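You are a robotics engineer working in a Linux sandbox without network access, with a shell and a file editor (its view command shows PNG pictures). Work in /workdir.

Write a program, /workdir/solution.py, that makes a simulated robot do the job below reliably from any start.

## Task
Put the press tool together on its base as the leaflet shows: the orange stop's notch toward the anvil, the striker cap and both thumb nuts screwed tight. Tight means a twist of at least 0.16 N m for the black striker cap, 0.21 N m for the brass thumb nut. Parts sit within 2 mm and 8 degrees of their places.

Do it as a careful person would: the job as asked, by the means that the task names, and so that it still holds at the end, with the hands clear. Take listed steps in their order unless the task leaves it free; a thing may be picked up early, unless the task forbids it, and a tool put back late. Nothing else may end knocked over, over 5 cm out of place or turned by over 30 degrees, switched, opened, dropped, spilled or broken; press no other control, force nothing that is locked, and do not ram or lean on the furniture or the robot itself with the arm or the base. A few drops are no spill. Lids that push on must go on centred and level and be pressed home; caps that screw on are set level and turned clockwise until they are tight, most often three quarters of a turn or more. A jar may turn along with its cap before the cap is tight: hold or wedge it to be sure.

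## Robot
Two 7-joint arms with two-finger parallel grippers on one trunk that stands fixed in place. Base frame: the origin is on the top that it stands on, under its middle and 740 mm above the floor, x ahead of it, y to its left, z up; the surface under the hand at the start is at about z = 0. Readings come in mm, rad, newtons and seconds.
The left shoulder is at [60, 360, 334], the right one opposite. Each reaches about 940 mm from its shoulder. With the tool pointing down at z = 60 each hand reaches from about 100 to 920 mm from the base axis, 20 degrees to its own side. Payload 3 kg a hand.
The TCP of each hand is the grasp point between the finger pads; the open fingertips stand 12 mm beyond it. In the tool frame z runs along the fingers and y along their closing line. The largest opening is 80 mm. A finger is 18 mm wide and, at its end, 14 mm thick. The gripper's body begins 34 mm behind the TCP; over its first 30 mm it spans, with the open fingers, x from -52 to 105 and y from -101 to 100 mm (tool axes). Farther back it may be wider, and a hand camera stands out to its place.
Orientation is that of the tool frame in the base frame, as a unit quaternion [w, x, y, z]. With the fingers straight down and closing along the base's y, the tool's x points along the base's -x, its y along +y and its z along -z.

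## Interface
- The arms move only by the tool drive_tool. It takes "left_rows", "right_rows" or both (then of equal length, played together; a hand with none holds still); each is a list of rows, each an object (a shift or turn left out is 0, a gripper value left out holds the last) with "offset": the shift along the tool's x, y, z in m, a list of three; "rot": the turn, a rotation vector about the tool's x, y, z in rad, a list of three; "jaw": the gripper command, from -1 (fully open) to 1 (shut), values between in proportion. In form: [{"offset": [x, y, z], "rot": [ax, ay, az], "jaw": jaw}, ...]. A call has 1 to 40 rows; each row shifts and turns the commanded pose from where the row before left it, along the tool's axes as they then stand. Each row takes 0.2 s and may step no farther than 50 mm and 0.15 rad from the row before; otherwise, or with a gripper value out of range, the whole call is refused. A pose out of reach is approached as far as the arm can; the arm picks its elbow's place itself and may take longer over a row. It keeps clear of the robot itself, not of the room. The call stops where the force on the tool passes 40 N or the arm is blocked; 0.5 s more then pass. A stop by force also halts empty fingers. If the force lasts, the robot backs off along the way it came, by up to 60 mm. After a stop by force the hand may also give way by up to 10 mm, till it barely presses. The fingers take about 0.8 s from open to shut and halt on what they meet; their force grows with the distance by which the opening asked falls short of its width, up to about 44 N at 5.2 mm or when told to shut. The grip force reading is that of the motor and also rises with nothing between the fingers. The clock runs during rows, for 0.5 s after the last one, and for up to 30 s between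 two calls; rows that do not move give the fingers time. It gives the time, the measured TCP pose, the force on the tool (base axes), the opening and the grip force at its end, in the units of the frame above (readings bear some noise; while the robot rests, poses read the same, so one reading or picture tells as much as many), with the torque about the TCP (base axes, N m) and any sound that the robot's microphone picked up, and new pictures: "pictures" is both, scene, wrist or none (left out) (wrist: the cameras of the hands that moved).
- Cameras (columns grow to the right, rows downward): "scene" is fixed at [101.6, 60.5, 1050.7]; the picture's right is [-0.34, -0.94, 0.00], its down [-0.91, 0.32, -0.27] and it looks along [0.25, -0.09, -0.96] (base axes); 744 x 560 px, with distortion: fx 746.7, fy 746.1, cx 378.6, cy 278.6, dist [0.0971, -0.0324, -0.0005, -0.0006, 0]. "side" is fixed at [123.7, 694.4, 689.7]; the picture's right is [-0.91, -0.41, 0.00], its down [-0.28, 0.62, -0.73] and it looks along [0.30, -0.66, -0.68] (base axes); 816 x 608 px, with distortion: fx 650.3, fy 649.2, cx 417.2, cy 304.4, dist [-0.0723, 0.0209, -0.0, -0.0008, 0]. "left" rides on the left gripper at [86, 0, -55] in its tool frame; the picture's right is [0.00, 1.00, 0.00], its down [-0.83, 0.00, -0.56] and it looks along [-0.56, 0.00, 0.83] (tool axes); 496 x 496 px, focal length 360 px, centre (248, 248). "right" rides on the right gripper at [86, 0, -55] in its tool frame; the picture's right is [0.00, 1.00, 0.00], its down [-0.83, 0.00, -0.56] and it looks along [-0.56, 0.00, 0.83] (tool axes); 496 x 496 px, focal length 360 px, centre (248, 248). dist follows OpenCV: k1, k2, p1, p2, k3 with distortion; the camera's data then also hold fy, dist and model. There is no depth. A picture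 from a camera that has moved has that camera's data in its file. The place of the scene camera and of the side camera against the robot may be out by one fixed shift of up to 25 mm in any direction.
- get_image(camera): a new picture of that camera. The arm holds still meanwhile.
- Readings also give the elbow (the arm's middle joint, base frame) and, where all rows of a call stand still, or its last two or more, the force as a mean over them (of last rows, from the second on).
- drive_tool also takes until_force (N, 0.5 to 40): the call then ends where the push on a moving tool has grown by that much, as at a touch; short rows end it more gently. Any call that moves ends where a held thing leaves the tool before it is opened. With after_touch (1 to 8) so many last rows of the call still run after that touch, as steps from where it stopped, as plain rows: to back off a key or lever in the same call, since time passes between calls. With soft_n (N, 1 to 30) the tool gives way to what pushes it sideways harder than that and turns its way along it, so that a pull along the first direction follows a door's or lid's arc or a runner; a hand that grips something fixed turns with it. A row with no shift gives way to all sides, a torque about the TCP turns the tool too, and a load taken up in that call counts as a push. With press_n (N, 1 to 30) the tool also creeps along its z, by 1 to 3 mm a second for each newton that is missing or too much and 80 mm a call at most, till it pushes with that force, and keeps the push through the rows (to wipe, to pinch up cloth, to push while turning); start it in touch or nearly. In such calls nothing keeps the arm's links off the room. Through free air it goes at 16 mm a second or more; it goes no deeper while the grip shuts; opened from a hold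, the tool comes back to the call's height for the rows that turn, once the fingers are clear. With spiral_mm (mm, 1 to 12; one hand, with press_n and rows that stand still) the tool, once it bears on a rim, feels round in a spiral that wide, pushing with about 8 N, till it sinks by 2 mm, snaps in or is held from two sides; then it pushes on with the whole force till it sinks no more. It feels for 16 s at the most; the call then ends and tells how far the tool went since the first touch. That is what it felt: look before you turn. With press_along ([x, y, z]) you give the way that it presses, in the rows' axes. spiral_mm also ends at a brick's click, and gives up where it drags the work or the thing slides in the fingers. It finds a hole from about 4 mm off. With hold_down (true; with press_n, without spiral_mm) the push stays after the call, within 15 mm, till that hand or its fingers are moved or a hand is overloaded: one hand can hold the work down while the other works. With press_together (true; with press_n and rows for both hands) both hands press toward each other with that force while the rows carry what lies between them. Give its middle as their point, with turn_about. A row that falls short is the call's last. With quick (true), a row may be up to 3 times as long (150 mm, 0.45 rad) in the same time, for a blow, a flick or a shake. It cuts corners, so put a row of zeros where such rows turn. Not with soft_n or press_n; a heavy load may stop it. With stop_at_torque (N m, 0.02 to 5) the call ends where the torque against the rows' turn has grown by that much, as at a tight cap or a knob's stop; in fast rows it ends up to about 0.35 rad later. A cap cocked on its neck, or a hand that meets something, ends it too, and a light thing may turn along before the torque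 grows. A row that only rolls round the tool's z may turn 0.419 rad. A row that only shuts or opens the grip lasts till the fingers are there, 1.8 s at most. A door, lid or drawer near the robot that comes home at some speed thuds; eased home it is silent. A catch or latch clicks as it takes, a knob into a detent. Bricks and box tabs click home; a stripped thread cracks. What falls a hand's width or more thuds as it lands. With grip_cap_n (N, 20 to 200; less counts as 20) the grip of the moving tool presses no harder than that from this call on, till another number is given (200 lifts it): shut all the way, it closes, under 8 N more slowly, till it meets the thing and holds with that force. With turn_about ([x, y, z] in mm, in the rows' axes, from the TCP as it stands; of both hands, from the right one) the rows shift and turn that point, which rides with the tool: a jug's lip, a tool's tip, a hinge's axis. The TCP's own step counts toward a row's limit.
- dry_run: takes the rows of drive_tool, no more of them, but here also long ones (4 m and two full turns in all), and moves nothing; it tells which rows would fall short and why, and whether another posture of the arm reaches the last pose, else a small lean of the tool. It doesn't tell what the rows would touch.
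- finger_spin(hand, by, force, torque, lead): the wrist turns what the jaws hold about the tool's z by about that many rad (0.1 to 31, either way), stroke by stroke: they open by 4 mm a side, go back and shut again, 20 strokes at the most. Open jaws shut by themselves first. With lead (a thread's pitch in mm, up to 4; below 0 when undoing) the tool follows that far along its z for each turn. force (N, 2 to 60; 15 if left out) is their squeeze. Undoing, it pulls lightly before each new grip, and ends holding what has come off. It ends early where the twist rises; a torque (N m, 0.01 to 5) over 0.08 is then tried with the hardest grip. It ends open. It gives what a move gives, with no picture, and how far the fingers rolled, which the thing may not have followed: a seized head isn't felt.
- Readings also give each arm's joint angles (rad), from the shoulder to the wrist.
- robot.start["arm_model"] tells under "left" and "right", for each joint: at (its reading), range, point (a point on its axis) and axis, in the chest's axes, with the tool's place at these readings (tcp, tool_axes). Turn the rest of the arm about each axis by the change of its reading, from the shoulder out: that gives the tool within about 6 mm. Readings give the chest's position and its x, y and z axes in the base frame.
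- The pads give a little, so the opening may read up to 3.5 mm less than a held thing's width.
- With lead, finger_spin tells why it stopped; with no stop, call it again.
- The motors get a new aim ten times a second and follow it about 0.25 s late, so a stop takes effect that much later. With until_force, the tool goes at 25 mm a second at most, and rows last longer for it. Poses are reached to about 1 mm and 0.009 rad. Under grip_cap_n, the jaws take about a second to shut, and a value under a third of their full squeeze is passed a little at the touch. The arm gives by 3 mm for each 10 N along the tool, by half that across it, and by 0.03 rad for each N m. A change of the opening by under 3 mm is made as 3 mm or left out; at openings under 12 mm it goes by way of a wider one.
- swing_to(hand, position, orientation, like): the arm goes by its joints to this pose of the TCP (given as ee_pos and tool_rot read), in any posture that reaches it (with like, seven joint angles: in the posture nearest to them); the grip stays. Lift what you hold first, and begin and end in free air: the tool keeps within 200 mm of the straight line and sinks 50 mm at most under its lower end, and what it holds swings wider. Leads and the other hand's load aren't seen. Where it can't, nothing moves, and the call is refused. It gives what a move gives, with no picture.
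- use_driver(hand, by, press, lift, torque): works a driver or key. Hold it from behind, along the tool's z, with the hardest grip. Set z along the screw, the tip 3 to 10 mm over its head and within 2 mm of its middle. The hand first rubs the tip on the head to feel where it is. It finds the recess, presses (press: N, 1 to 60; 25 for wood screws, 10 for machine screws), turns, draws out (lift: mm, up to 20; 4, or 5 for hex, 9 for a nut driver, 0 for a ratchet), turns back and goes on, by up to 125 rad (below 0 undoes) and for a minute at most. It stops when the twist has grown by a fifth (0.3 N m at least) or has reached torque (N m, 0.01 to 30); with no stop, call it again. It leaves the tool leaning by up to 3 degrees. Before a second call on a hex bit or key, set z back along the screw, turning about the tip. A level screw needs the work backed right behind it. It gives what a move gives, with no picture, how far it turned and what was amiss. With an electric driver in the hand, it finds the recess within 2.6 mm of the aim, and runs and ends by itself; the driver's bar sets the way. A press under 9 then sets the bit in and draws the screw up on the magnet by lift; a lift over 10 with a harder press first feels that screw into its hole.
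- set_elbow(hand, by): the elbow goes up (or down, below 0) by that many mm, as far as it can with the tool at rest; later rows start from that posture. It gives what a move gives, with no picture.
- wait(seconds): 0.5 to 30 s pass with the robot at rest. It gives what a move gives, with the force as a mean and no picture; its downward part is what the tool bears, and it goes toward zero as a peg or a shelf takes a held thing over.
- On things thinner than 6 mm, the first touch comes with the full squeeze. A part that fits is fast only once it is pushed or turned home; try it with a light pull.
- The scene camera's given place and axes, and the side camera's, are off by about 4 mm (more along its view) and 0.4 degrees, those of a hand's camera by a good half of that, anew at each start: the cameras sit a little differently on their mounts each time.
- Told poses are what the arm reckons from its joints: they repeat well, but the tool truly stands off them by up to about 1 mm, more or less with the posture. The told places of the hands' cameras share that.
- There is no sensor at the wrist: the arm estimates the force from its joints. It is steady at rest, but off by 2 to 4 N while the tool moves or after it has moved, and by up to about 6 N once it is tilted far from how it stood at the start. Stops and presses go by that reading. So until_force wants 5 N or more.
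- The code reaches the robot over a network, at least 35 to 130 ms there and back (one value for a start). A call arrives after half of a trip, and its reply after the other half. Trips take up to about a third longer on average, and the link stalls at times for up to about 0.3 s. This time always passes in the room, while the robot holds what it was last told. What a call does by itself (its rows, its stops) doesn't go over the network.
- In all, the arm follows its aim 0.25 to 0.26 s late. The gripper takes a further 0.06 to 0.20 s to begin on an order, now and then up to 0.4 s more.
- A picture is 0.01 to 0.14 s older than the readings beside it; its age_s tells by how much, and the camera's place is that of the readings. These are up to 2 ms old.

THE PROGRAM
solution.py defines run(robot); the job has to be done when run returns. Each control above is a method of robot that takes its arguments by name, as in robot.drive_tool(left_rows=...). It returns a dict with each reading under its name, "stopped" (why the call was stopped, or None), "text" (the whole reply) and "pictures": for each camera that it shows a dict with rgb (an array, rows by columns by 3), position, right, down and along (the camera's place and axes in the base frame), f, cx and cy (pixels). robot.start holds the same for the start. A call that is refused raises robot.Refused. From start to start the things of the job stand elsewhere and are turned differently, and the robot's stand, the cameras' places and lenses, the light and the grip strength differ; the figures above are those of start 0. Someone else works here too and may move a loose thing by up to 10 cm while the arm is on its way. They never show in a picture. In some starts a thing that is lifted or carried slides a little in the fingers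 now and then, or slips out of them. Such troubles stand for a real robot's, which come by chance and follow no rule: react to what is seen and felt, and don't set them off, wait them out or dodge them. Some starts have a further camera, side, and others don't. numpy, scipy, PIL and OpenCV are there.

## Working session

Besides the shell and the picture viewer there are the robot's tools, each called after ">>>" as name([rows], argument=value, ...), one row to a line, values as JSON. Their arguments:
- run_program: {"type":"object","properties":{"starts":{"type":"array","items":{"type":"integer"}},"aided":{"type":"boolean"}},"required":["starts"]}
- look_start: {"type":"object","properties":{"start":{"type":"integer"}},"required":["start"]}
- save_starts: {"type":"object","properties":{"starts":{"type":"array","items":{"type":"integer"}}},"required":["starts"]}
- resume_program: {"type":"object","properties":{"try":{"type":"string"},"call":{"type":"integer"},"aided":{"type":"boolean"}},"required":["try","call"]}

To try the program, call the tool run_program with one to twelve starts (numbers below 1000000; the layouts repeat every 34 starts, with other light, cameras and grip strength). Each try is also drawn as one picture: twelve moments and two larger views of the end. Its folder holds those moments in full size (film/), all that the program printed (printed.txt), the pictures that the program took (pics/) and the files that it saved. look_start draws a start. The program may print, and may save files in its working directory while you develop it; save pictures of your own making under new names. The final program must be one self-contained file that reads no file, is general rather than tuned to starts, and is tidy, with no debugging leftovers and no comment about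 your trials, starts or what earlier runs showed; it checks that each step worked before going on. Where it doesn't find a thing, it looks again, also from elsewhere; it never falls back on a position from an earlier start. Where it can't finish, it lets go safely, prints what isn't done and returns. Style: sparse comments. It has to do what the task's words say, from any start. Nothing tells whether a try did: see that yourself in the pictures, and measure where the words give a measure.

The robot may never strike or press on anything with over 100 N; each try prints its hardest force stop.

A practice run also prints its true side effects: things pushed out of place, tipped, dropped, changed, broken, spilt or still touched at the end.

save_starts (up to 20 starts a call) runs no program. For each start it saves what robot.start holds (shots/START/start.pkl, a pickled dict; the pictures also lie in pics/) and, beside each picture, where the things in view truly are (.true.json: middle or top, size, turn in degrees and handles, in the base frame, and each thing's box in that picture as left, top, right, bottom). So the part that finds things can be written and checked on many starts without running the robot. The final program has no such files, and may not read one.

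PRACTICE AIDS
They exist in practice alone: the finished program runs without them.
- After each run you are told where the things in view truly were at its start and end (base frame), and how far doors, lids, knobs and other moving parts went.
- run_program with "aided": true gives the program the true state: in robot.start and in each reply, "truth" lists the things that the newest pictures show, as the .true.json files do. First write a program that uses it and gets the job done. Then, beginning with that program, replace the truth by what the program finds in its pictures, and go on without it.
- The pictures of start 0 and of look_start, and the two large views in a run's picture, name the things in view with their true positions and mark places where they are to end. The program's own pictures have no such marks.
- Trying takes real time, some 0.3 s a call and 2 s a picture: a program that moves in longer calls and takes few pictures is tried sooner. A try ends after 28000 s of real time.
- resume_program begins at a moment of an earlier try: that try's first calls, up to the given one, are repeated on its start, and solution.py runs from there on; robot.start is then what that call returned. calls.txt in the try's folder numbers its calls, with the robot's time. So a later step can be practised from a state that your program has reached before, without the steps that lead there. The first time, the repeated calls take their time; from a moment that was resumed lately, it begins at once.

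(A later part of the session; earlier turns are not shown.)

```bash
cd /workdir; cat src/20_arm.py src/25_plan.py
```

```text
# ---------------------------------------------------------------- arm kinematics

UPPER_ARM = vec(82.5, 0, 316)
FOREARM = vec(-82.5, 0, 384)
WRIST_TO_TCP = vec(-88, 0, 207)

# Balls round the links: the joint whose frame carries each, its centre there and its radius.
SHOULDER_BALLS = [(0, 0, y, 0, 58) for y in (-72, -25, 25, 72)] + [(0, 0, -45, -75, 55), (1, 0, 45, 75, 55)]
UPPER_BALLS = ([(2, 0, 0, z, 57) for z in (120, 165, 210)] + [(2, 40, 35, 265, 55)]
               + [(3, 0, y, 0, 56) for y in (-55, 0, 55)] + [(3, -45, -30, 50, 55)])
FORE_BALLS = ([(3, -82.5, 0, z, 57) for z in (110, 160)] + [(4, 0, -35, -175, 52)]
              + [(4, 0, -80, z, 36) for z in (-140, -100, -60)])
WRIST_BALLS = ([(4, 0, y, 0, 50) for y in (-80, -40, 5)] + [(5, -45, 0, 0, 48)]
               + [(5, -88, 0, z, 47) for z in (-35, 5, 45, 75)])
LINK_BALLS = np.array(SHOULDER_BALLS + UPPER_BALLS + FORE_BALLS + WRIST_BALLS, float)
FIRST_UPPER = len(SHOULDER_BALLS)
FIRST_FORE = FIRST_UPPER + len(UPPER_BALLS)
FIRST_WRIST = FIRST_FORE + len(FORE_BALLS)


class Arm:
    """Kinematics of one arm. Postures use the right arm's signs and may come in batches."""

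    def __init__(self, model, chest):
        self.shoulder = np.add(chest, model["point"][0])
        side = np.sign(model["axis"][0][2])
        self.signs = vec(side, 1, side, 1, side, 1, side)
        self.low, self.high = np.sort(np.array(model["range"]) * self.signs[:, None], axis=1).T

    def frames(self, q):
        """Places and turns of the seven joints; the last is the tool's."""
        rots = [rot_z(q[..., 0])]
        for i in range(1, 7):
            rots.append(rots[-1] @ (rot_y if i % 2 else rot_z)(q[..., i]))
        elbow = self.shoulder + rots[2] @ UPPER_ARM
        wrist = elbow + rots[3] @ FOREARM
        shoulder = np.broadcast_to(self.shoulder, elbow.shape)
        places = [shoulder, shoulder, shoulder, elbow, wrist, wrist, wrist + rots[5] @ WRIST_TO_TCP]
        return np.stack(places, -2), np.stack(rots, -3)

    def tool(self, q):
        places, rots = self.frames(q)
        return Pose(places[6], rots[6])

    def balls(self, q):
        places, rots = self.frames(q)
        joint = LINK_BALLS[:, 0].astype(int)
        return places[..., joint, :] + apply(rots[..., joint, :, :], LINK_BALLS[:, 1:4])

    def slack(self, q):
        return np.minimum(q - self.low, self.high - q).min(-1)

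    def postures(self, pose, step=0.05):
        """All postures that reach a pose, sampled along the last joint."""
        q7 = np.tile(np.arange(self.low[6], self.high[6], step), 2)
        branch = np.repeat([1, -1], len(q7) // 2)
        rot6 = pose.rot @ rot_z(-q7)
        span = apply(rot6.transpose(0, 2, 1), pose.pos - self.shoulder) - WRIST_TO_TCP
        upper, fore = np.linalg.norm(UPPER_ARM), np.linalg.norm(FOREARM)
        straight = np.arctan2(UPPER_ARM[0], UPPER_ARM[2]) - np.arctan2(FOREARM[0], FOREARM[2])
        with np.errstate(invalid="ignore"):
            q4 = straight + np.arccos(((span ** 2).sum(1) - upper ** 2 - fore ** 2) / (2 * upper * fore))
            span4 = rot_y(-q4) @ UPPER_ARM + FOREARM
            q6 = branch * np.arccos(span4[:, 2] / np.hypot(span[:, 0], span[:, 2]))
        q6 = wrap(q6 - np.arctan2(span[:, 0], span[:, 2]))
        span5 = apply(rot_y(q6), span)
        q5 = wrap(np.arctan2(span4[:, 1], span4[:, 0]) - np.arctan2(span5[:, 1], span5[:, 0]))
        rot3 = rot6 @ rot_y(-q6) @ rot_z(-q5) @ rot_y(-q4)
        found = []
        for s in (1, -1):
            q1 = np.arctan2(s * rot3[:, 1, 2], s * rot3[:, 0, 2])
            q2 = s * np.arccos(np.clip(rot3[:, 2, 2], -1, 1))
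            q3 = np.arctan2(s * rot3[:, 2, 1], -s * rot3[:, 2, 0])
            found.append(np.stack([q1, q2, q3, q4, q5, q6, q7], 1))
        found = np.concatenate(found)
        found = found[np.isfinite(found).all(1)]
        return found[self.slack(found) > 0]

    def jacobian(self, q):
        places, rots = self.frames(q)
        axes = np.stack([rots[..., i, :, 1 if i % 2 else 2] for i in range(7)], -2)
        return np.concatenate([np.cross(axes, places[..., 6:, :] - places) / 300, axes], -1).swapaxes(-1, -2)

    def follow(self, q, pose):
        """The postures nearest to q that reach a nearby pose, and which of them do."""
        for _ in range(5):
            places, rots = self.frames(q)
            miss = np.c_[(pose.pos - places[:, 6]) / 300, to_rotvec(pose.rot @ rots[:, 6].transpose(0, 2, 1))]
            jac = self.jacobian(q)
            gram = jac @ jac.transpose(0, 2, 1) + 1e-4 * np.eye(6)
            q = q + np.clip(apply(jac.transpose(0, 2, 1) @ np.linalg.inv(gram), miss), -0.3, 0.3)
        return q, np.abs(miss).max(1) < 2e-3


# ---------------------------------------------------------------- clearance and planning

def box_balls(x, y, z, radius, spacing):
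    """Balls that line the faces of a box given by its three spans."""
    axes = [np.linspace(lo + radius, hi - radius, max(int(np.ceil((hi - lo - 2 * radius) / spacing)), 1) + 1)
            for lo, hi in map(sorted, (x, y, z))]
    grid = np.stack(np.meshgrid(*axes), -1).reshape(-1, 3)
    grid = grid[((grid == grid.min(0)) | (grid == grid.max(0))).any(1)]
    return np.c_[grid, np.full(len(grid), radius)]


HAND_BODY = np.concatenate([
    box_balls((-21, 21), (-103, 103), (-52, -34), 7, 9),
    box_balls((-22, 22), (-103, 103), (-118, -44), 21, 14),
    box_balls((-32, 32), (-45, 45), (-125, -70), 24, 16),
    box_balls((-52, -28), (-16, 16), (-83, -44), 2, 8),
    box_balls((75, 111), (-16, 16), (-86, -49), 4, 8),
    [(x, 0, -95 + (x - 28) * 0.39, 8) for x in range(28, 85, 6)]])
HAND_CORE = np.array([(0, y, z, 24) for y in (-80, -40, 0, 40, 80) for z in (-55, -92)]
                     + [(93, 0, -67, 22), (55, 0, -84, 10), (-40, 0, -62, 22), (0, 0, -10, 24)], float)
HAND_MIDDLE, HAND_RADIUS = vec(0, 0, -50), 135.0
FAR = 60.0


def hand_balls(gap, load=None):
    """The hand in the tool's frame, with a held thing whose pose is given in that frame."""
    balls = [HAND_BODY]
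    for s in (1, -1):
        for half, inner, outer, z in ((9, 0, 15, (-5, 12)), (10, 6, 21, (-14, -4)), (10.5, 10, 27, (-34, -13))):
            balls.append(box_balls((-half, half), (s * (gap / 2 + inner), s * (gap / 2 + outer)), z, 2, 6))
    for solid in load.shape.solids if load else ():
        ring = solid.outline(8.0)[0]
        balls += [np.c_[load.pose(ring + z * UP), np.zeros(len(ring))] for z in (solid.z0, solid.z1)]
    return np.concatenate(balls)


def fixture(solids, pose, doubt):
    return Thing("fixture", pose, doubt, Shape(solids))


def arm_mount(shoulder):
    return fixture([drum(76, 0, 25), drum(67, 0, 90), drum(58, 0, 270), Solid(75, 92, 25, 0, 15, x=-78),
                    Solid(70, 66, 25, 0, 95, x=-75)], flat_pose(*shoulder[:2]), 5.0)


MAST = [fixture([drum(50, 0, 80), Solid(82, 27, 4, 96, 118, x=-8)], Pose(), 10.0),
        fixture([Solid(17, 17, 3, 0, 720)], Pose((0, 0, 116), rot_y(-0.2)), 14.0),
        fixture([Solid(60, 110, 10, 810, 920, x=-130)], Pose(), 14.0)]


class Room:
    """What is known of the table: its bounds and the things on it."""

    def __init__(self):
        self.right_wall, self.back_wall = -490.0, 730.0
        self.things = []

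    def of(self, kind):
        return [t for t in self.things if t.kind == kind]

    def wall_gap(self, points):
        return np.minimum(points[..., 1] - self.right_wall, self.back_wall - points[..., 0])


class Planner:
    """Finds postures and ways for one arm, with the other arm standing in a given posture."""

    def __init__(self, arm, room, other_arm, other_q, skip=()):
        self.arm, self.room = arm, room
        self.mount = arm_mount(arm.shoulder)
        self.tall = MAST + [arm_mount(other_arm.shoulder)]
        self.things = [t for t in room.things if t not in skip]
        self.other = np.r_[np.c_[other_arm.balls(other_q), LINK_BALLS[:, 4]],
                           np.c_[other_arm.tool(other_q)(HAND_CORE[:, :3]), HAND_CORE[:, 3]]]

    def other_gap(self, points):
        squares = (points ** 2).sum(-1)[..., None] - 2 * points @ self.other[:, :3].T + (self.other[:, :3] ** 2).sum(1)
        return (np.sqrt(np.maximum(squares, 0)) - self.other[:, 3]).min(-1) - 12

    def hand_gap(self, places, rots, balls):
        """Clearance of the hand at a batch of tool poses; the table counts only when it is touched."""
        points = places[:, None] + balls[:, :3] @ rots.transpose(0, 2, 1)
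        gap = np.minimum((self.room.wall_gap(points) - balls[:, 3]).min(1), FAR)
        over_table = (points[..., 2] - balls[:, 3]).min(1)
        gap = np.where(over_table < -0.01, over_table, gap)
        middle = places + rots @ HAND_MIDDLE
        for distance in [t.distance for t in self.things + self.tall + [self.mount]] + [self.other_gap]:
            near = distance(middle) < HAND_RADIUS + gap
            if near.any():
                gap[near] = np.minimum(gap[near], (distance(points[near]) - balls[:, 3]).min(1))
        return gap

    def arm_gap(self, q):
        """Clearance of the links at a batch of postures, from the room and from the robot."""
        centres, radii = self.arm.balls(q), LINK_BALLS[:, 4]
        moving, sizes = centres[:, FIRST_UPPER:], radii[FIRST_UPPER:]
        gaps = [self.room.wall_gap(moving), moving[..., 2] - 30, self.other_gap(moving)]
        lowest = (moving[..., 2] - sizes).min()
        gaps += [t.distance(moving) for t in self.tall + self.things
                 if t.kind in ("fixture", "leaflet") or t.pose.pos[2] + t.shape.height > lowest - FAR]
        gap = np.minimum((np.min(gaps, axis=0) - sizes).min(1), FAR)
        gap = np.minimum(gap, (self.mount.distance(centres[:, FIRST_FORE:]) - radii[FIRST_FORE:]).min(1))
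        places, rots = self.arm.frames(q)
        ends = np.concatenate([centres[:, FIRST_WRIST:], places[:, 6:] + HAND_CORE[:, :3] @ rots[:, 6].transpose(0, 2, 1)], 1)
        near = slice(0, FIRST_UPPER + 3)
        apart = np.linalg.norm(ends[:, :, None] - centres[:, None, near], axis=-1)
        own = apart - np.r_[radii[FIRST_WRIST:], HAND_CORE[:, 3]][:, None] - radii[near]
        return np.minimum(gap, own.min((1, 2)) - 5)

    def gap(self, q, balls):
        places, rots = self.arm.frames(q)
        return np.minimum(self.arm_gap(q), self.hand_gap(places[:, 6], rots[:, 6], balls))

    def strain(self, q, gap):
        """How awkward postures are."""
        twisted = 0.35 * np.abs(q[:, 2]) + 0.3 * np.abs(q[:, 4]) + 0.15 * np.abs(q[:, 0])
        stretched = 2 * np.maximum(1.0 - q[:, 3], 0)
        return (twisted + stretched + 8 * np.maximum(0.25 - self.arm.slack(q), 0)
                + 0.04 * np.maximum(40 - gap, 0))

    def reach(self, poses, balls, now):
        """The cost and the first posture of the best way to run through poses, or None."""
        steps = [poses[0]]
        for a, b in zip(poses, poses[1:]):
            length, angle = a.apart(b)
            count = int(max(length / 35, angle / 0.3)) + 1
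            steps += [a.toward(b, (i + 1) / count) for i in range(count)]
        q = self.arm.postures(steps[-1], 0.03)
        q = q[(self.arm.slack(q) > 0.05) & (q[:, 3] > 0.62)]
        if not len(q):
            return None
        hand = self.hand_gap(np.array([p.pos for p in steps]), np.array([p.rot for p in steps]), balls).min()
        if hand < 0:
            return None
        gap = self.arm_gap(q)
        q, cost = q[gap > 0], self.strain(q, gap)[gap > 0]
        order = np.argsort(cost)
        keep = np.r_[order[:6], order[6::max(len(order) // 14, 1)]]
        q, cost = q[keep], cost[keep]
        for pose in steps[-2::-1]:
            if not len(q):
                break
            q, good = self.arm.follow(q, pose)
            gap = self.arm_gap(q)
            good &= (gap > 0) & (self.arm.slack(q) > 0.05)
            q, cost = q[good], np.maximum(cost, self.strain(q, gap))[good]
        if not len(q):
            return None
        cost = cost + 0.08 * np.abs(q - now).sum(1) + 3 / (1.5 + hand)
        return cost.min(), q[cost.argmin()]

    def swing_is_clear(self, a, b, balls, margins):
        """Whether the straight way between two postures is clear and keeps the tool near its chord."""
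        share = np.linspace(0, 1, int(np.abs(b - a).max() / 0.05) + 3)
        q = a + share[:, None] * (b - a)
        places = self.arm.frames(q)[0][:, 6]
        chord = places[0] + share[:, None] * (places[-1] - places[0])
        if np.linalg.norm(places - chord, axis=1).max() > 170 or places[:, 2].min() < places[[0, -1], 2].min() - 35:
            return False
        travel = np.abs(b - a).max() * share
        wanted = np.minimum(np.minimum(margins[0] - 2 + 12 * travel, margins[1] - 2 + 12 * travel[::-1]), 14)
        return all((self.gap(q[k::3], balls) > wanted[k::3]).all() for k in (1, 2, 0))

    def route(self, start, goal, balls, rng):
        """Postures to swing through from start to goal, or None."""
        nodes = np.array([start, goal])
        for spread in (0, 0.4, 0.9, 1.6):
            if spread:
                extra = start + rng.random((70, 1)) * (goal - start) + rng.normal(0, spread, (70, 7)) * (.7, .6, .7, .6, 1, .7, .7)
                raised = [self.arm.follow(q[None], self.arm.tool(q).moved(spread * 130 * UP))[0] for q in (start, goal)]
                extra = np.clip(np.concatenate(raised + [extra]), self.arm.low + 0.1, self.arm.high - 0.1)
                extra = extra[self.gap(extra, balls) > 15]
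                nodes = np.r_[nodes, extra[self.arm.frames(extra)[0][:, 6, 2] > 110][:24]]
            margins = self.gap(nodes, balls)
            places, rots = self.arm.frames(nodes)
            toll = 0.4 + np.maximum(places[:, 6, 2] - 250, 0) / 400 + (1 + rots[:, 6, 2, 2])
            length = np.linalg.norm(nodes[:, None] - nodes, axis=-1)
            queue, done = [(length[0, 1], 0.0, [0])], set()
            for _ in range(260):
                if not queue:
                    break
                _, spent, path = heapq.heappop(queue)
                while path[-1] in done and queue:
                    _, spent, path = heapq.heappop(queue)
                if path[-1] in done or len(path) > 1 and not self.swing_is_clear(*nodes[path[-2:]], balls, margins[path[-2:]]):
                    continue
                if path[-1] == 1:
                    return list(nodes[path[1:]])
                done.add(path[-1])
                for n in set(range(len(nodes))) - done:
                    cost = spent + length[path[-1], n] + toll[n] * (n != 1)
                    heapq.heappush(queue, (cost + 1.5 * length[n, 1], cost, path + [n]))
        return None
```

```bash
cd /workdir; cat src/30_picture.py src/40_hand.py
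```

```text
# ---------------------------------------------------------------- pictures and edge fitting

def sample(image, pixels, outside=0):
    """Image values at pixel positions of any batch shape."""
    flat = pixels.reshape(-1, 2).astype(np.float32)
    count = len(flat)
    flat = np.resize(flat, (count // 1024 + 1, 1024, 2))
    values = cv2.remap(image, flat, None, cv2.INTER_LINEAR, borderValue=(outside,) * 4)
    return values.reshape((-1,) + image.shape[2:])[:count].reshape(pixels.shape[:-1] + image.shape[2:])


def told_place(data):
    return Pose(data["position"], Rotation.from_matrix(np.c_[data["right"], data["down"], data["along"]]).as_matrix())


class Picture:
    """A camera picture with its colours taken relative to the green table top."""

    def __init__(self, data, place=None, table=None):
        self.place = place or told_place(data)
        self.focal = vec(data["f"], data.get("fy", data["f"]))
        self.centre = vec(data["cx"], data["cy"]) - 0.5
        self.dist = data.get("dist")
        self.rgb = np.asarray(data["rgb"], np.float32)
        self.size = vec(*self.rgb.shape[1::-1])
        self.blockers = []
        smooth = cv2.GaussianBlur(self.rgb, (0, 0), 1.0)
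        self.table = self.table_colour(smooth, table)
        log = np.log((smooth + 8) / (self.table + 8))
        self.red, self.blue, self.light = log[..., 0] - log[..., 1], log[..., 2] - log[..., 1], log[..., 1]
        r, g, b = cv2.split(cv2.GaussianBlur(self.rgb, (0, 0), 0.8) / self.table)
        channels = cv2.merge([(r + g + b) / 3, 1.5 * (r - g), 1.5 * (b - g)])
        dx, dy = (cv2.Scharr(channels, -1, *order) / 32 for order in ((1, 0), (0, 1)))
        self.tensor = cv2.merge([(dx * dx).sum(2), (dx * dy).sum(2), (dy * dy).sum(2)])

    def table_colour(self, smooth, known):
        pixels = np.mgrid[2:self.size[0]:5, 2:self.size[1]:5].reshape(2, -1).T
        spots = self.onto(pixels, 0.0)
        colours = sample(smooth, pixels[(spots[:, 0] > -60) & (spots[:, 0] < 740) & (spots[:, 1] > -1050)])
        chroma = np.log((colours[:, [0, 2]] + 8) / (colours[:, 1:2] + 8))
        if known is None:
            green = (chroma.mean(1) < -0.08) & (np.abs(chroma[:, 0] - chroma[:, 1]) < 0.25)
        else:
            green = np.linalg.norm(chroma - np.log((known[[0, 2]] + 8) / (known[1] + 8)), axis=1) < 0.06
        green &= colours[:, 1] > 50
        self.sees_table = green.sum() > 300
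        if not self.sees_table:
            return vec(135, 148, 127).astype(np.float32) if known is None else known
        level = np.median(colours[green, 1])
        red, blue = (level + 8) * np.exp(np.median(chroma[green], 0)) - 8
        return vec(red, level, blue).astype(np.float32)

    def project(self, points):
        local = (points - self.place.pos) @ self.place.rot
        depth = local[..., 2:]
        plane = np.where(depth > 0.3 * np.linalg.norm(local, axis=-1, keepdims=True),
                         local[..., :2] / np.maximum(depth, 1e-3), 9.0)
        return plane * self.stretch(plane) * self.focal + self.centre

    def stretch(self, plane):
        if self.dist is None:
            return 1.0
        r2 = np.minimum((plane ** 2).sum(-1, keepdims=True), 2.6)
        return 1 + self.dist[0] * r2 + self.dist[1] * r2 ** 2

    def rays(self, pixels):
        plane = seen = (np.asarray(pixels, float) - self.centre) / self.focal
        for _ in range(5):
            plane = seen / self.stretch(plane)
        return np.concatenate([plane, np.ones_like(plane[..., :1])], -1) @ self.place.rot.T

    def onto(self, pixels, z):
        """Where the pixels' rays meet a level plane."""
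        rays = self.rays(pixels)
        return self.place.pos + rays * (z - self.place.pos[2]) / np.minimum(rays[..., 2:], -1e-3)

    def inside(self, pixels, margin=3):
        return ((pixels > margin) & (pixels < self.size - 1 - margin)).all(-1)

    def shows(self, points, others=()):
        """Which points lie in the frame and behind neither the robot nor the other things."""
        shown = self.inside(self.project(points))
        for thing in itertools.chain(self.blockers, others):
            shown &= ~thing.hides(points, self.place.pos)
        return shown

    def mm_per_pixel(self, point):
        return max((point - self.place.pos) @ self.place.rot[:, 2], 1.0) / self.focal[0]

    def edge_strength(self, pixels, normals):
        """Colour change across the given edge normals, less the change along them."""
        xx, xy, yy = np.moveaxis(sample(self.tensor, pixels), -1, 0)
        nx, ny = normals[..., 0], normals[..., 1]
        across = np.maximum(xx * nx * nx + 2 * xy * nx * ny + yy * ny * ny, 0)
        return np.sqrt(across) - np.sqrt(np.maximum(xx + yy - across, 0))

    def edges_of(self, shape, pose, others=()):
        """The visible edge points of a shape, their pixels and their normals in the picture."""
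        points, tangents = shape.edges(pose.inverse()(self.place.pos))
        points, tangents = pose(points), tangents @ pose.rot.T
        shown = self.shows(points, others)
        points, tangents = points[shown], tangents[shown]
        pixels = self.project(points)
        along = unit(self.project(points + 0.1 * tangents) - pixels)
        return points, pixels, np.c_[along[:, 1], -along[:, 0]]

    def find_edges(self, pixels, normals, reach):
        """Offsets in pixels to the nearest strong edges along the normals, and a weight for each."""
        steps = np.arange(-reach, reach + 0.01, 0.5)
        profile = self.edge_strength(pixels[:, None] + steps[:, None] * normals[:, None], normals[:, None])
        left, peak, right = profile[:, :-2], profile[:, 1:-1], profile[:, 2:]
        merit = np.where((peak >= left) & (peak > right), np.sqrt(np.clip(peak, 0, 0.25)), 0)
        merit = merit * np.exp(-0.5 * (steps[1:-1] / (0.6 * reach)) ** 2)
        best = np.arange(len(pixels)), merit.argmax(1)
        left, peak, right = left[best], peak[best], right[best]
        offset = steps[1:-1][best[1]] + 0.25 * (left - right) / np.minimum(left - 2 * peak + right, -1e-6)
        weight = np.clip((peak - 0.008) / 0.03, 0, 1) * (merit[best] > 0)
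        return np.where(weight > 0, offset, 0), weight


def freedoms(shifts=(), turns=()):
    """Directions in which a fit may move a thing, each scaled by how far it is likely to go."""
    return np.array([np.r_[s, 0, 0, 0] for s in shifts] + [np.r_[0, 0, 0, t] for t in turns], float).T


def on_table(shape, spread=20.0):
    return freedoms(spread * np.eye(3)[:2], [] if shape.round else [UP * spread / shape.radius])


class Fit:
    """Moves a shape until its edges lie on edges of the pictures.

    `share` is the part of the visible edge points that found an edge, `count` their number
    and `error` the likely error along each freedom, as a part of its scale.
    """

    def __init__(self, shape, pose, pictures, free, others=(), reaches=(8, 5, 3, 2.5), pivot=None, anchor=None):
        pivot = shape.height / 2 * UP if pivot is None else pivot
        anchor = anchor or pose
        centre = anchor(pivot)
        state = np.linalg.pinv(free) @ np.r_[pose(pivot) - centre, to_rotvec(pose.rot @ anchor.rot.T)]
        for reach in np.repeat(reaches, 2):
            rows, offsets, weights = [], [], []
            for picture in pictures:
                points, pixels, normals = picture.edges_of(shape, pose, others)
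                offset, weight = picture.find_edges(pixels, normals, reach)
                slope = np.stack([((picture.project(points + 0.1 * e) - pixels) * normals).sum(1) * 10 for e in np.eye(3)], 1)
                rows.append(np.c_[slope, np.cross(points - pose(pivot), slope)] @ free)
                offsets.append(offset)
                weights.append(weight)
            rows, offsets, weights = map(np.concatenate, (rows, offsets, weights))
            step = np.zeros(len(state))
            for scale in reach * vec(0.5, 0.35, 0.25, 0.25):
                trust = weights / (1 + ((offsets - rows @ step) / scale) ** 2) ** 2 / (2 * scale) ** 2
                normal = rows.T @ (rows * trust[:, None]) + np.eye(len(state))
                step = np.linalg.solve(normal, rows.T @ (trust * offsets) - state)
            state += step
            change = free @ state
            rot = from_rotvec(change[3:]) @ anchor.rot
            pose = Pose(centre + change[:3] - rot @ pivot, rot)
        self.pose, self.count = pose, len(offsets)
        self.share = (np.minimum(2 * weights, 1) * (np.abs(offsets - rows @ step) < 1.1)).sum() / max(self.count, 1)
        self.error = np.sqrt(np.diag(np.linalg.inv(normal)))


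def slide(shape, pose, pictures, shifts, others=()):
    """The shift, of those given, that lays the shape's edges best on the pictures' edges, and its score."""
    total, count = np.zeros(len(shifts)), 1e-9
    for picture in pictures:
        points, _, normals = picture.edges_of(shape, pose, others)
        every = len(points) // 90 + 1
        points, normals = points[::every], normals[::every]
        strength = picture.edge_strength(picture.project(points + shifts[:, None]), normals)
        total += np.tanh(strength / 0.04).sum(1)
        count += len(points)
    return pose.moved(shifts[total.argmax()]), total.max() / count


def grid(radius, step, axes=np.eye(3)[:2]):
    line = np.arange(-int(radius / step), int(radius / step) + 1) * step
    cells = np.stack(np.meshgrid(*[line] * len(axes)), -1).reshape(-1, len(axes))
    return cells[np.linalg.norm(cells, axis=1) <= radius] @ np.asarray(axes)


# ---------------------------------------------------------------- hands

CAMERA_MOUNT = Pose((86, 0, -55), rot_y(-np.arcsin(0.5623)) @ rot_z(np.pi / 2))
PAD_HALF, PAD_BACK, PAD_ROOT, PAD_TIP = 8.7, 10.5, -4.8, 11.5
OPEN = 80.0


def pad_edges(gap):
    """The finger pads' straight edges in the tool's frame."""
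    marks = []
    for s in (1, -1):
        face, back = s * gap / 2, s * (gap / 2 + PAD_BACK)
        inset = s * (gap / 2 + 2)
        marks += [stroke((PAD_HALF - 0.9, inset, PAD_TIP), (PAD_HALF - 0.9, back - s, PAD_TIP), step=0.7),
                  stroke((PAD_HALF, back, PAD_TIP - 3), (PAD_HALF, back, PAD_ROOT + 1), step=0.7),
                  stroke((PAD_HALF - 2, back, PAD_ROOT), (1 - PAD_HALF, back, PAD_ROOT), step=0.7),
                  stroke((-PAD_HALF, back - s, PAD_ROOT), (-PAD_HALF, inset - s, PAD_ROOT), step=0.7),
                  stroke((-PAD_HALF, face, PAD_ROOT + 1), (-PAD_HALF, face, PAD_ROOT + 5), step=0.7)]
    return Shape([], marks)


def finger_shape(gap):
    return Shape([Solid(half, (outer - inner) / 2, 0, z0, z1, y=s * (gap + inner + outer) / 2) for s in (1, -1)
                  for half, inner, outer, z0, z1 in ((9, 0, 15.5, -5, 12), (10, 9, 22, -14, -4), (10.5, 12, 27, -34, -13))])


class Hand:
    """One arm with its gripper and camera."""

    def __init__(self, rig, name):
        self.rig, self.name = rig, name
        self.arm = Arm(rig.reading["arm_model"][name], rig.reading["chest position"])
        self.aim = self.pose
        self.mount = CAMERA_MOUNT
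        self.table = None
        self.load = None

    def read(self, key):
        return np.array(self.rig.reading[f"{self.name}_{key}"], float)

    @property
    def pose(self):
        return Pose(self.read("ee_pos"), Rotation.from_quat(np.roll(self.read("tool_rot"), -1)).as_matrix())

    @property
    def q(self):
        return self.read("joint angles") * self.arm.signs

    @property
    def gap(self):
        return float(self.read("finger_gap"))

    def rows(self, start, poses, step):
        rows = []
        for goal in poses:
            length, angle = start.apart(goal)
            count = int(max(length / step, angle / 0.13)) + 1
            for i in range(count):
                a, b = start.toward(goal, i / count), start.toward(goal, (i + 1) / count)
                change = a.inverse() @ b
                rows.append({"offset": (change.pos / 1000).tolist(), "rot": to_rotvec(change.rot).tolist()})
            start = goal
        return rows

    def drive(self, rows, goal=None, **options):
        """Plays rows; returns why they stopped early, or None."""
        for first in range(0, len(rows), 40):
            stopped = self.rig.call("drive_tool", **{f"{self.name}_rows": rows[first:first + 40]}, **options)
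            if stopped:
                break
        self.aim = self.pose if stopped or goal is None or goal.apart(self.pose)[0] > 8 else goal
        return stopped

    def move(self, *poses, step=30.0, gap=None, **options):
        """Goes through poses on straight lines."""
        rows = self.rows(self.aim, poses, step)
        if gap is not None:
            rows[0]["jaw"] = 1 - gap / 40
        return self.drive(rows, poses[-1], **options)

    def shift(self, by, **options):
        return self.move(self.aim.moved(by), **options)

    def settle(self, pose, tolerance=0.3, point=(0, 0, 0), tries=4):
        """Corrects the aim until a point of the tool stands where the pose puts it."""
        for attempt in range(tries):
            now = self.pose
            miss = pose(point) - now(point)
            turn = to_rotvec(pose.rot @ now.rot.T)
            if np.linalg.norm(miss * (1, 1, 0.5)) < tolerance and (attempt or np.linalg.norm(turn) < 0.008):
                break
            turn = turn * (attempt == 0 or np.linalg.norm(turn) > 0.012)
            rot = from_rotvec(turn) @ self.aim.rot
            if self.move(Pose(self.aim(point) + miss - rot @ point, rot), step=10.0):
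                break

    def set_jaws(self, gap, force=200):
        return self.drive([{"jaw": 1 - gap / 40}], self.aim, grip_cap_n=force)

    def swing(self, q):
        pose = self.arm.tool(q)
        stopped = self.rig.call("swing_to", hand=self.name, position=pose.pos.tolist(), like=(q * self.arm.signs).tolist(),
                                orientation=np.roll(Rotation.from_matrix(pose.rot).as_quat(), 1).tolist())
        self.aim = self.pose if stopped else pose
        return stopped

    def picture(self, data=None):
        """A picture whose camera place follows from the tool's; `tool` holds the tool's pose."""
        data = data or self.rig.robot.get_image(camera=self.name)["pictures"][self.name]
        tool = Pose(self.read("ee_pos"), told_place(data).rot @ CAMERA_MOUNT.rot.T)
        picture = Picture(data, tool @ self.mount, self.table)
        if picture.sees_table:
            self.table = picture.table
        picture.tool = tool
        picture.blockers = [Thing("fingers", tool, shape=finger_shape(self.gap))]
        return picture
```

```bash
cd /workdir; cat dev/build.py dev/log.py dev/tw.py dev/mont.py; cat /tmp/p.py
```

```text
import glob,sys
def text(skip=()): return ''.join(open(f).read() for f in sorted(glob.glob('/workdir/src/*.py')) if not any(k in f for k in skip))
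if __name__=='__main__':
    t=text()
    open('/workdir/dev/sol.py','w').write(t)
    if len(sys.argv)>1:
        for f in sys.argv[1:]:
            if f!='final': t+='\n'+open(f).read()
        open('/workdir/solution.py','w').write(t)


# ---- development logging
import pickle as _pk, time as _tm, os as _os, sys as _sys
_LOG = open('log.txt', 'w', buffering=1)
_T0 = _tm.time()
np.set_printoptions(precision=2, suppress=True, linewidth=200)
def log(*a): print(*a, file=_LOG)
class Spy:
    def __init__(s, robot):
        s._r = robot; s.start = robot.start; s.Refused = robot.Refused; s.n = 0; s.last = robot.start
        _os.makedirs('rec', exist_ok=True)
    def __getattr__(s, name):
        f = getattr(s._r, name)
        def g(**kw):
            try: r = f(**kw)
            except s.Refused as e:
                log('  REFUSED', name, e); raise
            s.n += 1
            if name == 'get_image':
                c = kw['camera']
                p = dict(r['pictures'][c]); p['rgb'] = cv2.imencode('.png', p['rgb'])[1]
                _pk.dump((c, p, {k: v for k, v in s.last.items() if k not in ('pictures', 'text', 'truth', 'arm_model')}, r.get('truth')), open(f'rec/{s.n:04d}_{c}.pkl', 'wb'))
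                log(f'  #{s.n} pic {c}')
            elif name == 'dry_run': log(f'  #{s.n} dry', r['text'])
            else:
                s.last = r
                h = kw.get('hand') or ('left' if 'left_rows' in kw else 'right')
                o = {k: v for k, v in kw.items() if k not in ('hand', 'left_rows', 'right_rows', 'position', 'orientation', 'like')}
                extra = {k: v for k, v in r.items() if not k.startswith(('left', 'right', 'chest')) and k not in ('text', 'pictures', 'time', 'truth') and v is not None}
                log(f"  #{s.n} t{r['time']} {name[:5]} {h[0]}", r[h + '_ee_pos'], 'F', r[h + '_ft_force'], 'Tz', r[h + '_torque'][2], 'gap', r[h + '_finger_gap'], r[h + '_grip_force'], o or '', extra or '')
            return r
        return g
# true worlds for offline checks
import sys; sys.path.insert(0,'/workdir/dev')
from sol import *
from truth import things
import pickle
np.set_printoptions(precision=2,suppress=True,linewidth=200)
KIND={'press tool base':'base','brass anvil':'anvil','steel dowel':'dowel','orange back stop':'stop','black stop collar':'collar','blue die spring':'spring','silver stripper plate':'stripper','red top plate':'plate','steel punch':'punch','black striker cap':'cap','brass thumb nut':'nut','wooden pin block':'block','wooden plate rest':'rack','press tool leaflet':'leaflet'}
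def true_things(T):
    out=[]
    for t in T:
        k=KIND.get(t['name'])
        if not k: continue
        x,y,z=t['centre'];a=np.radians(t['yaw'])
        if k=='leaflet': P=flat_pose(x,y,0,a)@Pose((0,-96.5,0),rot_x(LEAFLET_LEAN))
        else: P=flat_pose(x,y,z-t['size'][2]/2,a)
        out.append(Thing(k,P,10 if k=='leaflet' else 1))
    return out
def start(s): return pickle.load(open(f'/workdir/shots/{s}/start.pkl','rb'))
WALL={0:-540,1:-540,2:-1040,3:-540,4:-590,5:-540,6:-640,7:-540,8:-540,9:-540,10:-540,11:-1040,12:-640,13:-640,14:-940,15:-1040,16:-740,17:-640,18:-540,19:-740,20:-540,21:-740,22:-540,23:-540,24:-640,25:-740,26:-540,27:-590,28:-540,29:-740,30:-840,31:-640,32:-640,33:-640}
LEAF={2:(610,-380),3:(610,20),8:(610,0),11:(630,-410),14:(610,-350),15:(640,-460),18:(620,0),26:(610,20),32:(610,0)}
def true_room(s):
    r=Room(); r.right_wall=WALL[s]+5; r.back_wall=690 if s in(4,13,27,28) else 740
    T=things(s)
    if s in LEAF: T.append({'name':'press tool leaflet','centre':[*LEAF[s],133],'yaw':-90})
    r.things=true_things(T); return r
import glob, os
class FakeRig:
    def __init__(s,reading): s.reading=reading
_S0=None
def rec(path):
    global _S0
    _S0=_S0 or start(0)
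    c,p,reading,truth=pickle.load(open(path,'rb')); p['rgb']=cv2.imdecode(p['rgb'],1)
    reading=dict(reading,arm_model=_S0['arm_model'])
    return c,p,reading,truth
def draw(pic,things,others=(),scale=1,col=(0,255,255),im=None):
    if im is None: im=cv2.resize(pic.rgb.astype(np.uint8)[:,:,::-1],None,fx=scale,fy=scale,interpolation=cv2.INTER_CUBIC)
    for t in things:
        _,px,n=pic.edges_of(t.shape,t.pose,[o for o in others if o is not t])
        for u in (px+.5)*scale-.5: im[int(round(u[1])),int(round(u[0]))]=col
    return im
import sys, cv2, numpy as np
out,cols,scale=sys.argv[1],int(sys.argv[2]),float(sys.argv[3])
rot='-r' in sys.argv
fs=[f for f in sys.argv[4:] if f!='-r']
ims=[]
for f in fs:
    im=cv2.imread(f)
    if rot: im=im[::-1,::-1].copy()
    im=cv2.resize(im,None,fx=scale,fy=scale,interpolation=cv2.INTER_CUBIC if scale>1 else cv2.INTER_AREA)
    cv2.putText(im,f.split('/')[-1][:-4],(5,16),0,.5,(0,0,255),1)
    ims.append(im)
H=max(i.shape[0] for i in ims);W=max(i.shape[1] for i in ims)
ims=[cv2.copyMakeBorder(i,0,H-i.shape[0],0,W-i.shape[1],0) for i in ims]
while len(ims)%cols: ims.append(ims[0]*0)
cv2.imwrite(out,np.vstack([np.hstack(ims[i:i+cols]) for i in range(0,len(ims),cols)]))
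import sys; sys.path.insert(0,'dev')
from tw import *
import sol
from scipy.optimize import minimize
pics=[]
for s in range(34):
    d=start(s)
    for h in('left','right'): pics.append((s,h,Picture(d['pictures'][h],CAMERA_MOUNT,np.float32([130,140,125]))))
def cal(p):
    sh=pad_edges(80); P,sc=slide(sh,Pose(),[p],grid(6,.7,np.eye(3)))
    return Fit(sh,P,[p],freedoms(5*np.eye(3)),reaches=(4,3,2.5),pivot=np.zeros(3))
F=[cal(p) for s,h,p in pics]
X=np.array([f.pose.pos for f in F]); print(X.mean(0),X.std(0),np.abs(X).max(0),np.percentile([f.share for f in F],[0,10,50,100]),F[0].error*5)
R=[]
for (s,h,p),f in zip(pics,F):
    _,px,n=p.edges_of(pad_edges(80),f.pose); o,w=p.find_edges(px,n,3)
    if len(o)==sum(len(m[0]) for m in pad_edges(80).marks): R.append(np.where(w>.5,o,np.nan))
R=np.nanmedian(R,0); i=0
for m in pad_edges(80).marks: print(R[i:i+len(m[0])]); i+=len(m[0])
ims=[draw(pics[k][2],[Thing('x',F[k].pose,shape=pad_edges(80))],scale=3)[960:1400] for k in (1,8,11)]
cv2.imwrite('view/a.png',np.vstack(ims))
```

```bash
cd /workdir; python3 /tmp/p.py; ls runs/005_start4/pics runs/006_start5 runs/006_start5/pics; cat solution.py | head -80
```

```text
[-2.14  0.06  0.61] [2.14 1.38 2.37] [6.03 3.81 6.09] [0.41 0.48 0.59 0.64] [0.13 0.08 0.09]
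[0.04 0.09 0.13 0.22 0.3  0.27 0.38 0.41 0.45 0.53]
[-0.18 -0.15 -0.13 -0.09 -0.08 -0.06 -0.05 -0.02  0.03  0.04  0.05  0.05  0.07  0.08  0.14  0.18  0.16]
[-0.08 -0.06 -0.06 -0.07 -0.05 -0.04 -0.04 -0.05  0.01 -0.02 -0.03 -0.06 -0.05 -0.06  0.   -0.01 -0.06 -0.06 -0.04 -0.04]
[ 0.47  0.45  0.49  0.46  0.28  0.17  0.15  0.06  0.09  0.04  0.02 -0.16]
[-2.06 -2.03 -2.06 -1.9  -1.98]
[-0.05  0.03 -0.05 -0.06 -0.09 -0.1  -0.11 -0.22 -0.29 -0.36]
[ 0.14  0.09  0.08  0.09  0.04  0.08  0.04  0.01  0.01  0.02  0.   -0.03 -0.04 -0.01 -0.02 -0.04 -0.04]
[-0.05 -0.06 -0.02 -0.01  0.02  0.01 -0.    0.01 -0.02 -0.    0.01  0.   -0.03  0.02  0.04  0.02 -0.    0.03  0.03  0.06]
[-1.05 -0.74 -0.62 -0.55 -0.53 -0.47 -0.29 -0.2  -0.16 -0.12 -0.29  0.06]
[2.17 2.05 2.01 2.01 1.94]
runs/005_start4/pics:
000_left.json
000_left.png
000_right.json
000_right.png
000_scene.json
000_scene.png
000_side.json
000_side.png
007_left.json
007_left.png
012_left.json
012_left.png
017_left.json
017_left.png
022_left.json
022_left.png
026_left.json
026_left.png
031_left.json
031_left.png
036_left.json
036_left.png
040_left.json
040_left.png
046_right.json
046_right.png
051_right.json
051_right.png
056_right.json
056_right.png
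061_right.json
061_right.png
065_right.json
065_right.png
068_side.json
068_side.png
069_scene.json
069_scene.png
072_right.json
072_right.png
076_right.json
076_right.png
080_right.json
080_right.png

runs/006_start5:
calls.txt
film
film.png
log.txt
pics
printed.txt
solution.py

runs/006_start5/pics:
000_left.json
000_left.png
000_right.json
000_right.png
000_scene.json
000_scene.png
000_side.json
000_side.png
043_left.json
043_left.png
045_left.json
045_left.png
047_left.json
047_left.png
051_right.json
051_right.png
055_right.json
055_right.png
059_scene.json
059_scene.png
061_scene.json
061_scene.png
import numpy as np, pickle, os, sys
from scipy.spatial.transform import Rotation as Rot
def quat2R(q): return Rot.from_quat([q[1],q[2],q[3],q[0]]).as_matrix()
def R2quat(R):
    q=Rot.from_matrix(R).as_quat(); return [float(q[3]),float(q[0]),float(q[1]),float(q[2])]
def down(yaw,pitch=0,roll=0):
    return Rot.from_euler('z',yaw).as_matrix()@np.diag([-1.,1,-1])@Rot.from_euler('y',pitch).as_matrix()@Rot.from_euler('x',roll).as_matrix()
class Ex:
    def __init__(s,robot):
        s.r=robot; s.last=robot.start; s.log=[]
    def pose(s,h): return np.array(s.last[h+'_ee_pos']),quat2R(s.last[h+'_tool_rot'])
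    def move(s,h,p,R,jaw=None,step=40,**kw):
        p0,R0=s.pose(h); p=np.array(p,float)
        rv=Rot.from_matrix(R0.T@R).as_rotvec()
        n=int(max(1,np.ceil(np.linalg.norm(p-p0)/step),np.ceil(np.linalg.norm(rv)/.14)))
        rows=[];Rc=R0
        for i in range(n):
            row={'offset':list(Rc.T@(p-p0)/n/1000),'rot':list(rv/n)}
            if jaw is not None: row['jaw']=jaw
            rows.append(row); Rc=Rc@Rot.from_rotvec(rv/n).as_matrix()
        s.last=s.r.drive_tool(**{h+'_rows':rows},**kw)
        print('move',h,np.round(p,1),'->',s.last[h+'_ee_pos'],s.last['stopped'],s.last[h+'_ft_force'],s.last[h+'_joint angles'],s.last['time'])
        return s.last
    def swing(s,h,p,R,**kw):
        try:
            s.last=s.r.swing_to(hand=h,position=[float(v) for v in p],orientation=R2quat(R),**kw)
            print('swing',h,np.round(p,1),'->',s.last[h+'_ee_pos'],s.last['stopped'],s.last[h+'_joint angles'],s.last['time'])
        except s.r.Refused as e: print('refused',e)
    def pic(s,c):
        r=s.r.get_image(camera=c); s.log.append((c,r,s.last)); return r
    def save(s): pickle.dump(s.log,open('log.pkl','wb'))
def run(robot):
    sys.stdout=open('log.txt','w')
    e=Ex(robot)
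    h='left'
    e.move('right',(400,-400,350),down(0))
    e.move(h,(350,150,350),down(0))
    e.move(h,(330,100,200),down(0))
    def row(d,n=1,**kw):
        r=robot.drive_tool(left_rows=[{'offset':[v/1000 for v in d]}]*n,**kw); e.last=r
        print(d,n,r['left_ee_pos'],r['left_tool_rot'],r['left_ft_force'],r['time'])
        return r
    for i in range(3): r=row((0,0,0))
    print(r['text'])
    for d in [(1,0,0)]*3+[(-1,0,0)]*3+[(0,.5,0)]*4+[(0,-.5,0)]*4+[(0,0,1)]*3+[(0,0,10)]*2+[(0,0,-10)]*2+[(0,0,0)]: row(d)
    r=robot.wait(seconds=2); print(r['text'])
    try:
        r=robot.dry_run(left_rows=[{'offset':[0,0,.1]},{'offset':[.2,.2,0]},{'rot':[0,0,3]}]); print(r)
        r=robot.dry_run(left_rows=[{'offset':[0,0,.1]}]); print(r)
        r=robot.dry_run(left_rows=[{'offset':[0,-.3,0]},{'offset':[0,-.3,0]},{'offset':[0,-.3,0]}]); print(r)
        r=robot.dry_run(left_rows=[{'offset':[.3,-.1,0]}]); print(r)
        r=robot.dry_run(left_rows=[{'rot':[0,0,-3]},{'rot':[0,0,-1]},{'rot':[0,0,-1]}]); print(r)
    except robot.Refused as x: print('refused',x)
    e.move(h,(400,200,300),down(0))
    e.move(h,(350,200,300),down(-2.6,-.6)); e.pic(h)
    e.move(h,(400,200,400),down(-1.6,-.7)); e.pic(h)
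    e.move(h,(250,-50,400),down(-1.9,-.4)); e.pic(h)
    e.move(h,(400,300,400),down(0))
    e.move('right',(400,-300,350),down(2.3,-.6)); e.pic('right')
    e.move('right',(400,-300,350),down(0))
    e.move('right',(400,-300,350),down(-1.5,-.6)); e.pic('right')
    e.move('right',(400,-300,350),down(0))
    e.move('right',(60,-700,350),down(0)); e.pic('scene')
    e.swing('right',(150,-480,250),down(0)); e.pic('scene')
    sys.stdout.flush()
```

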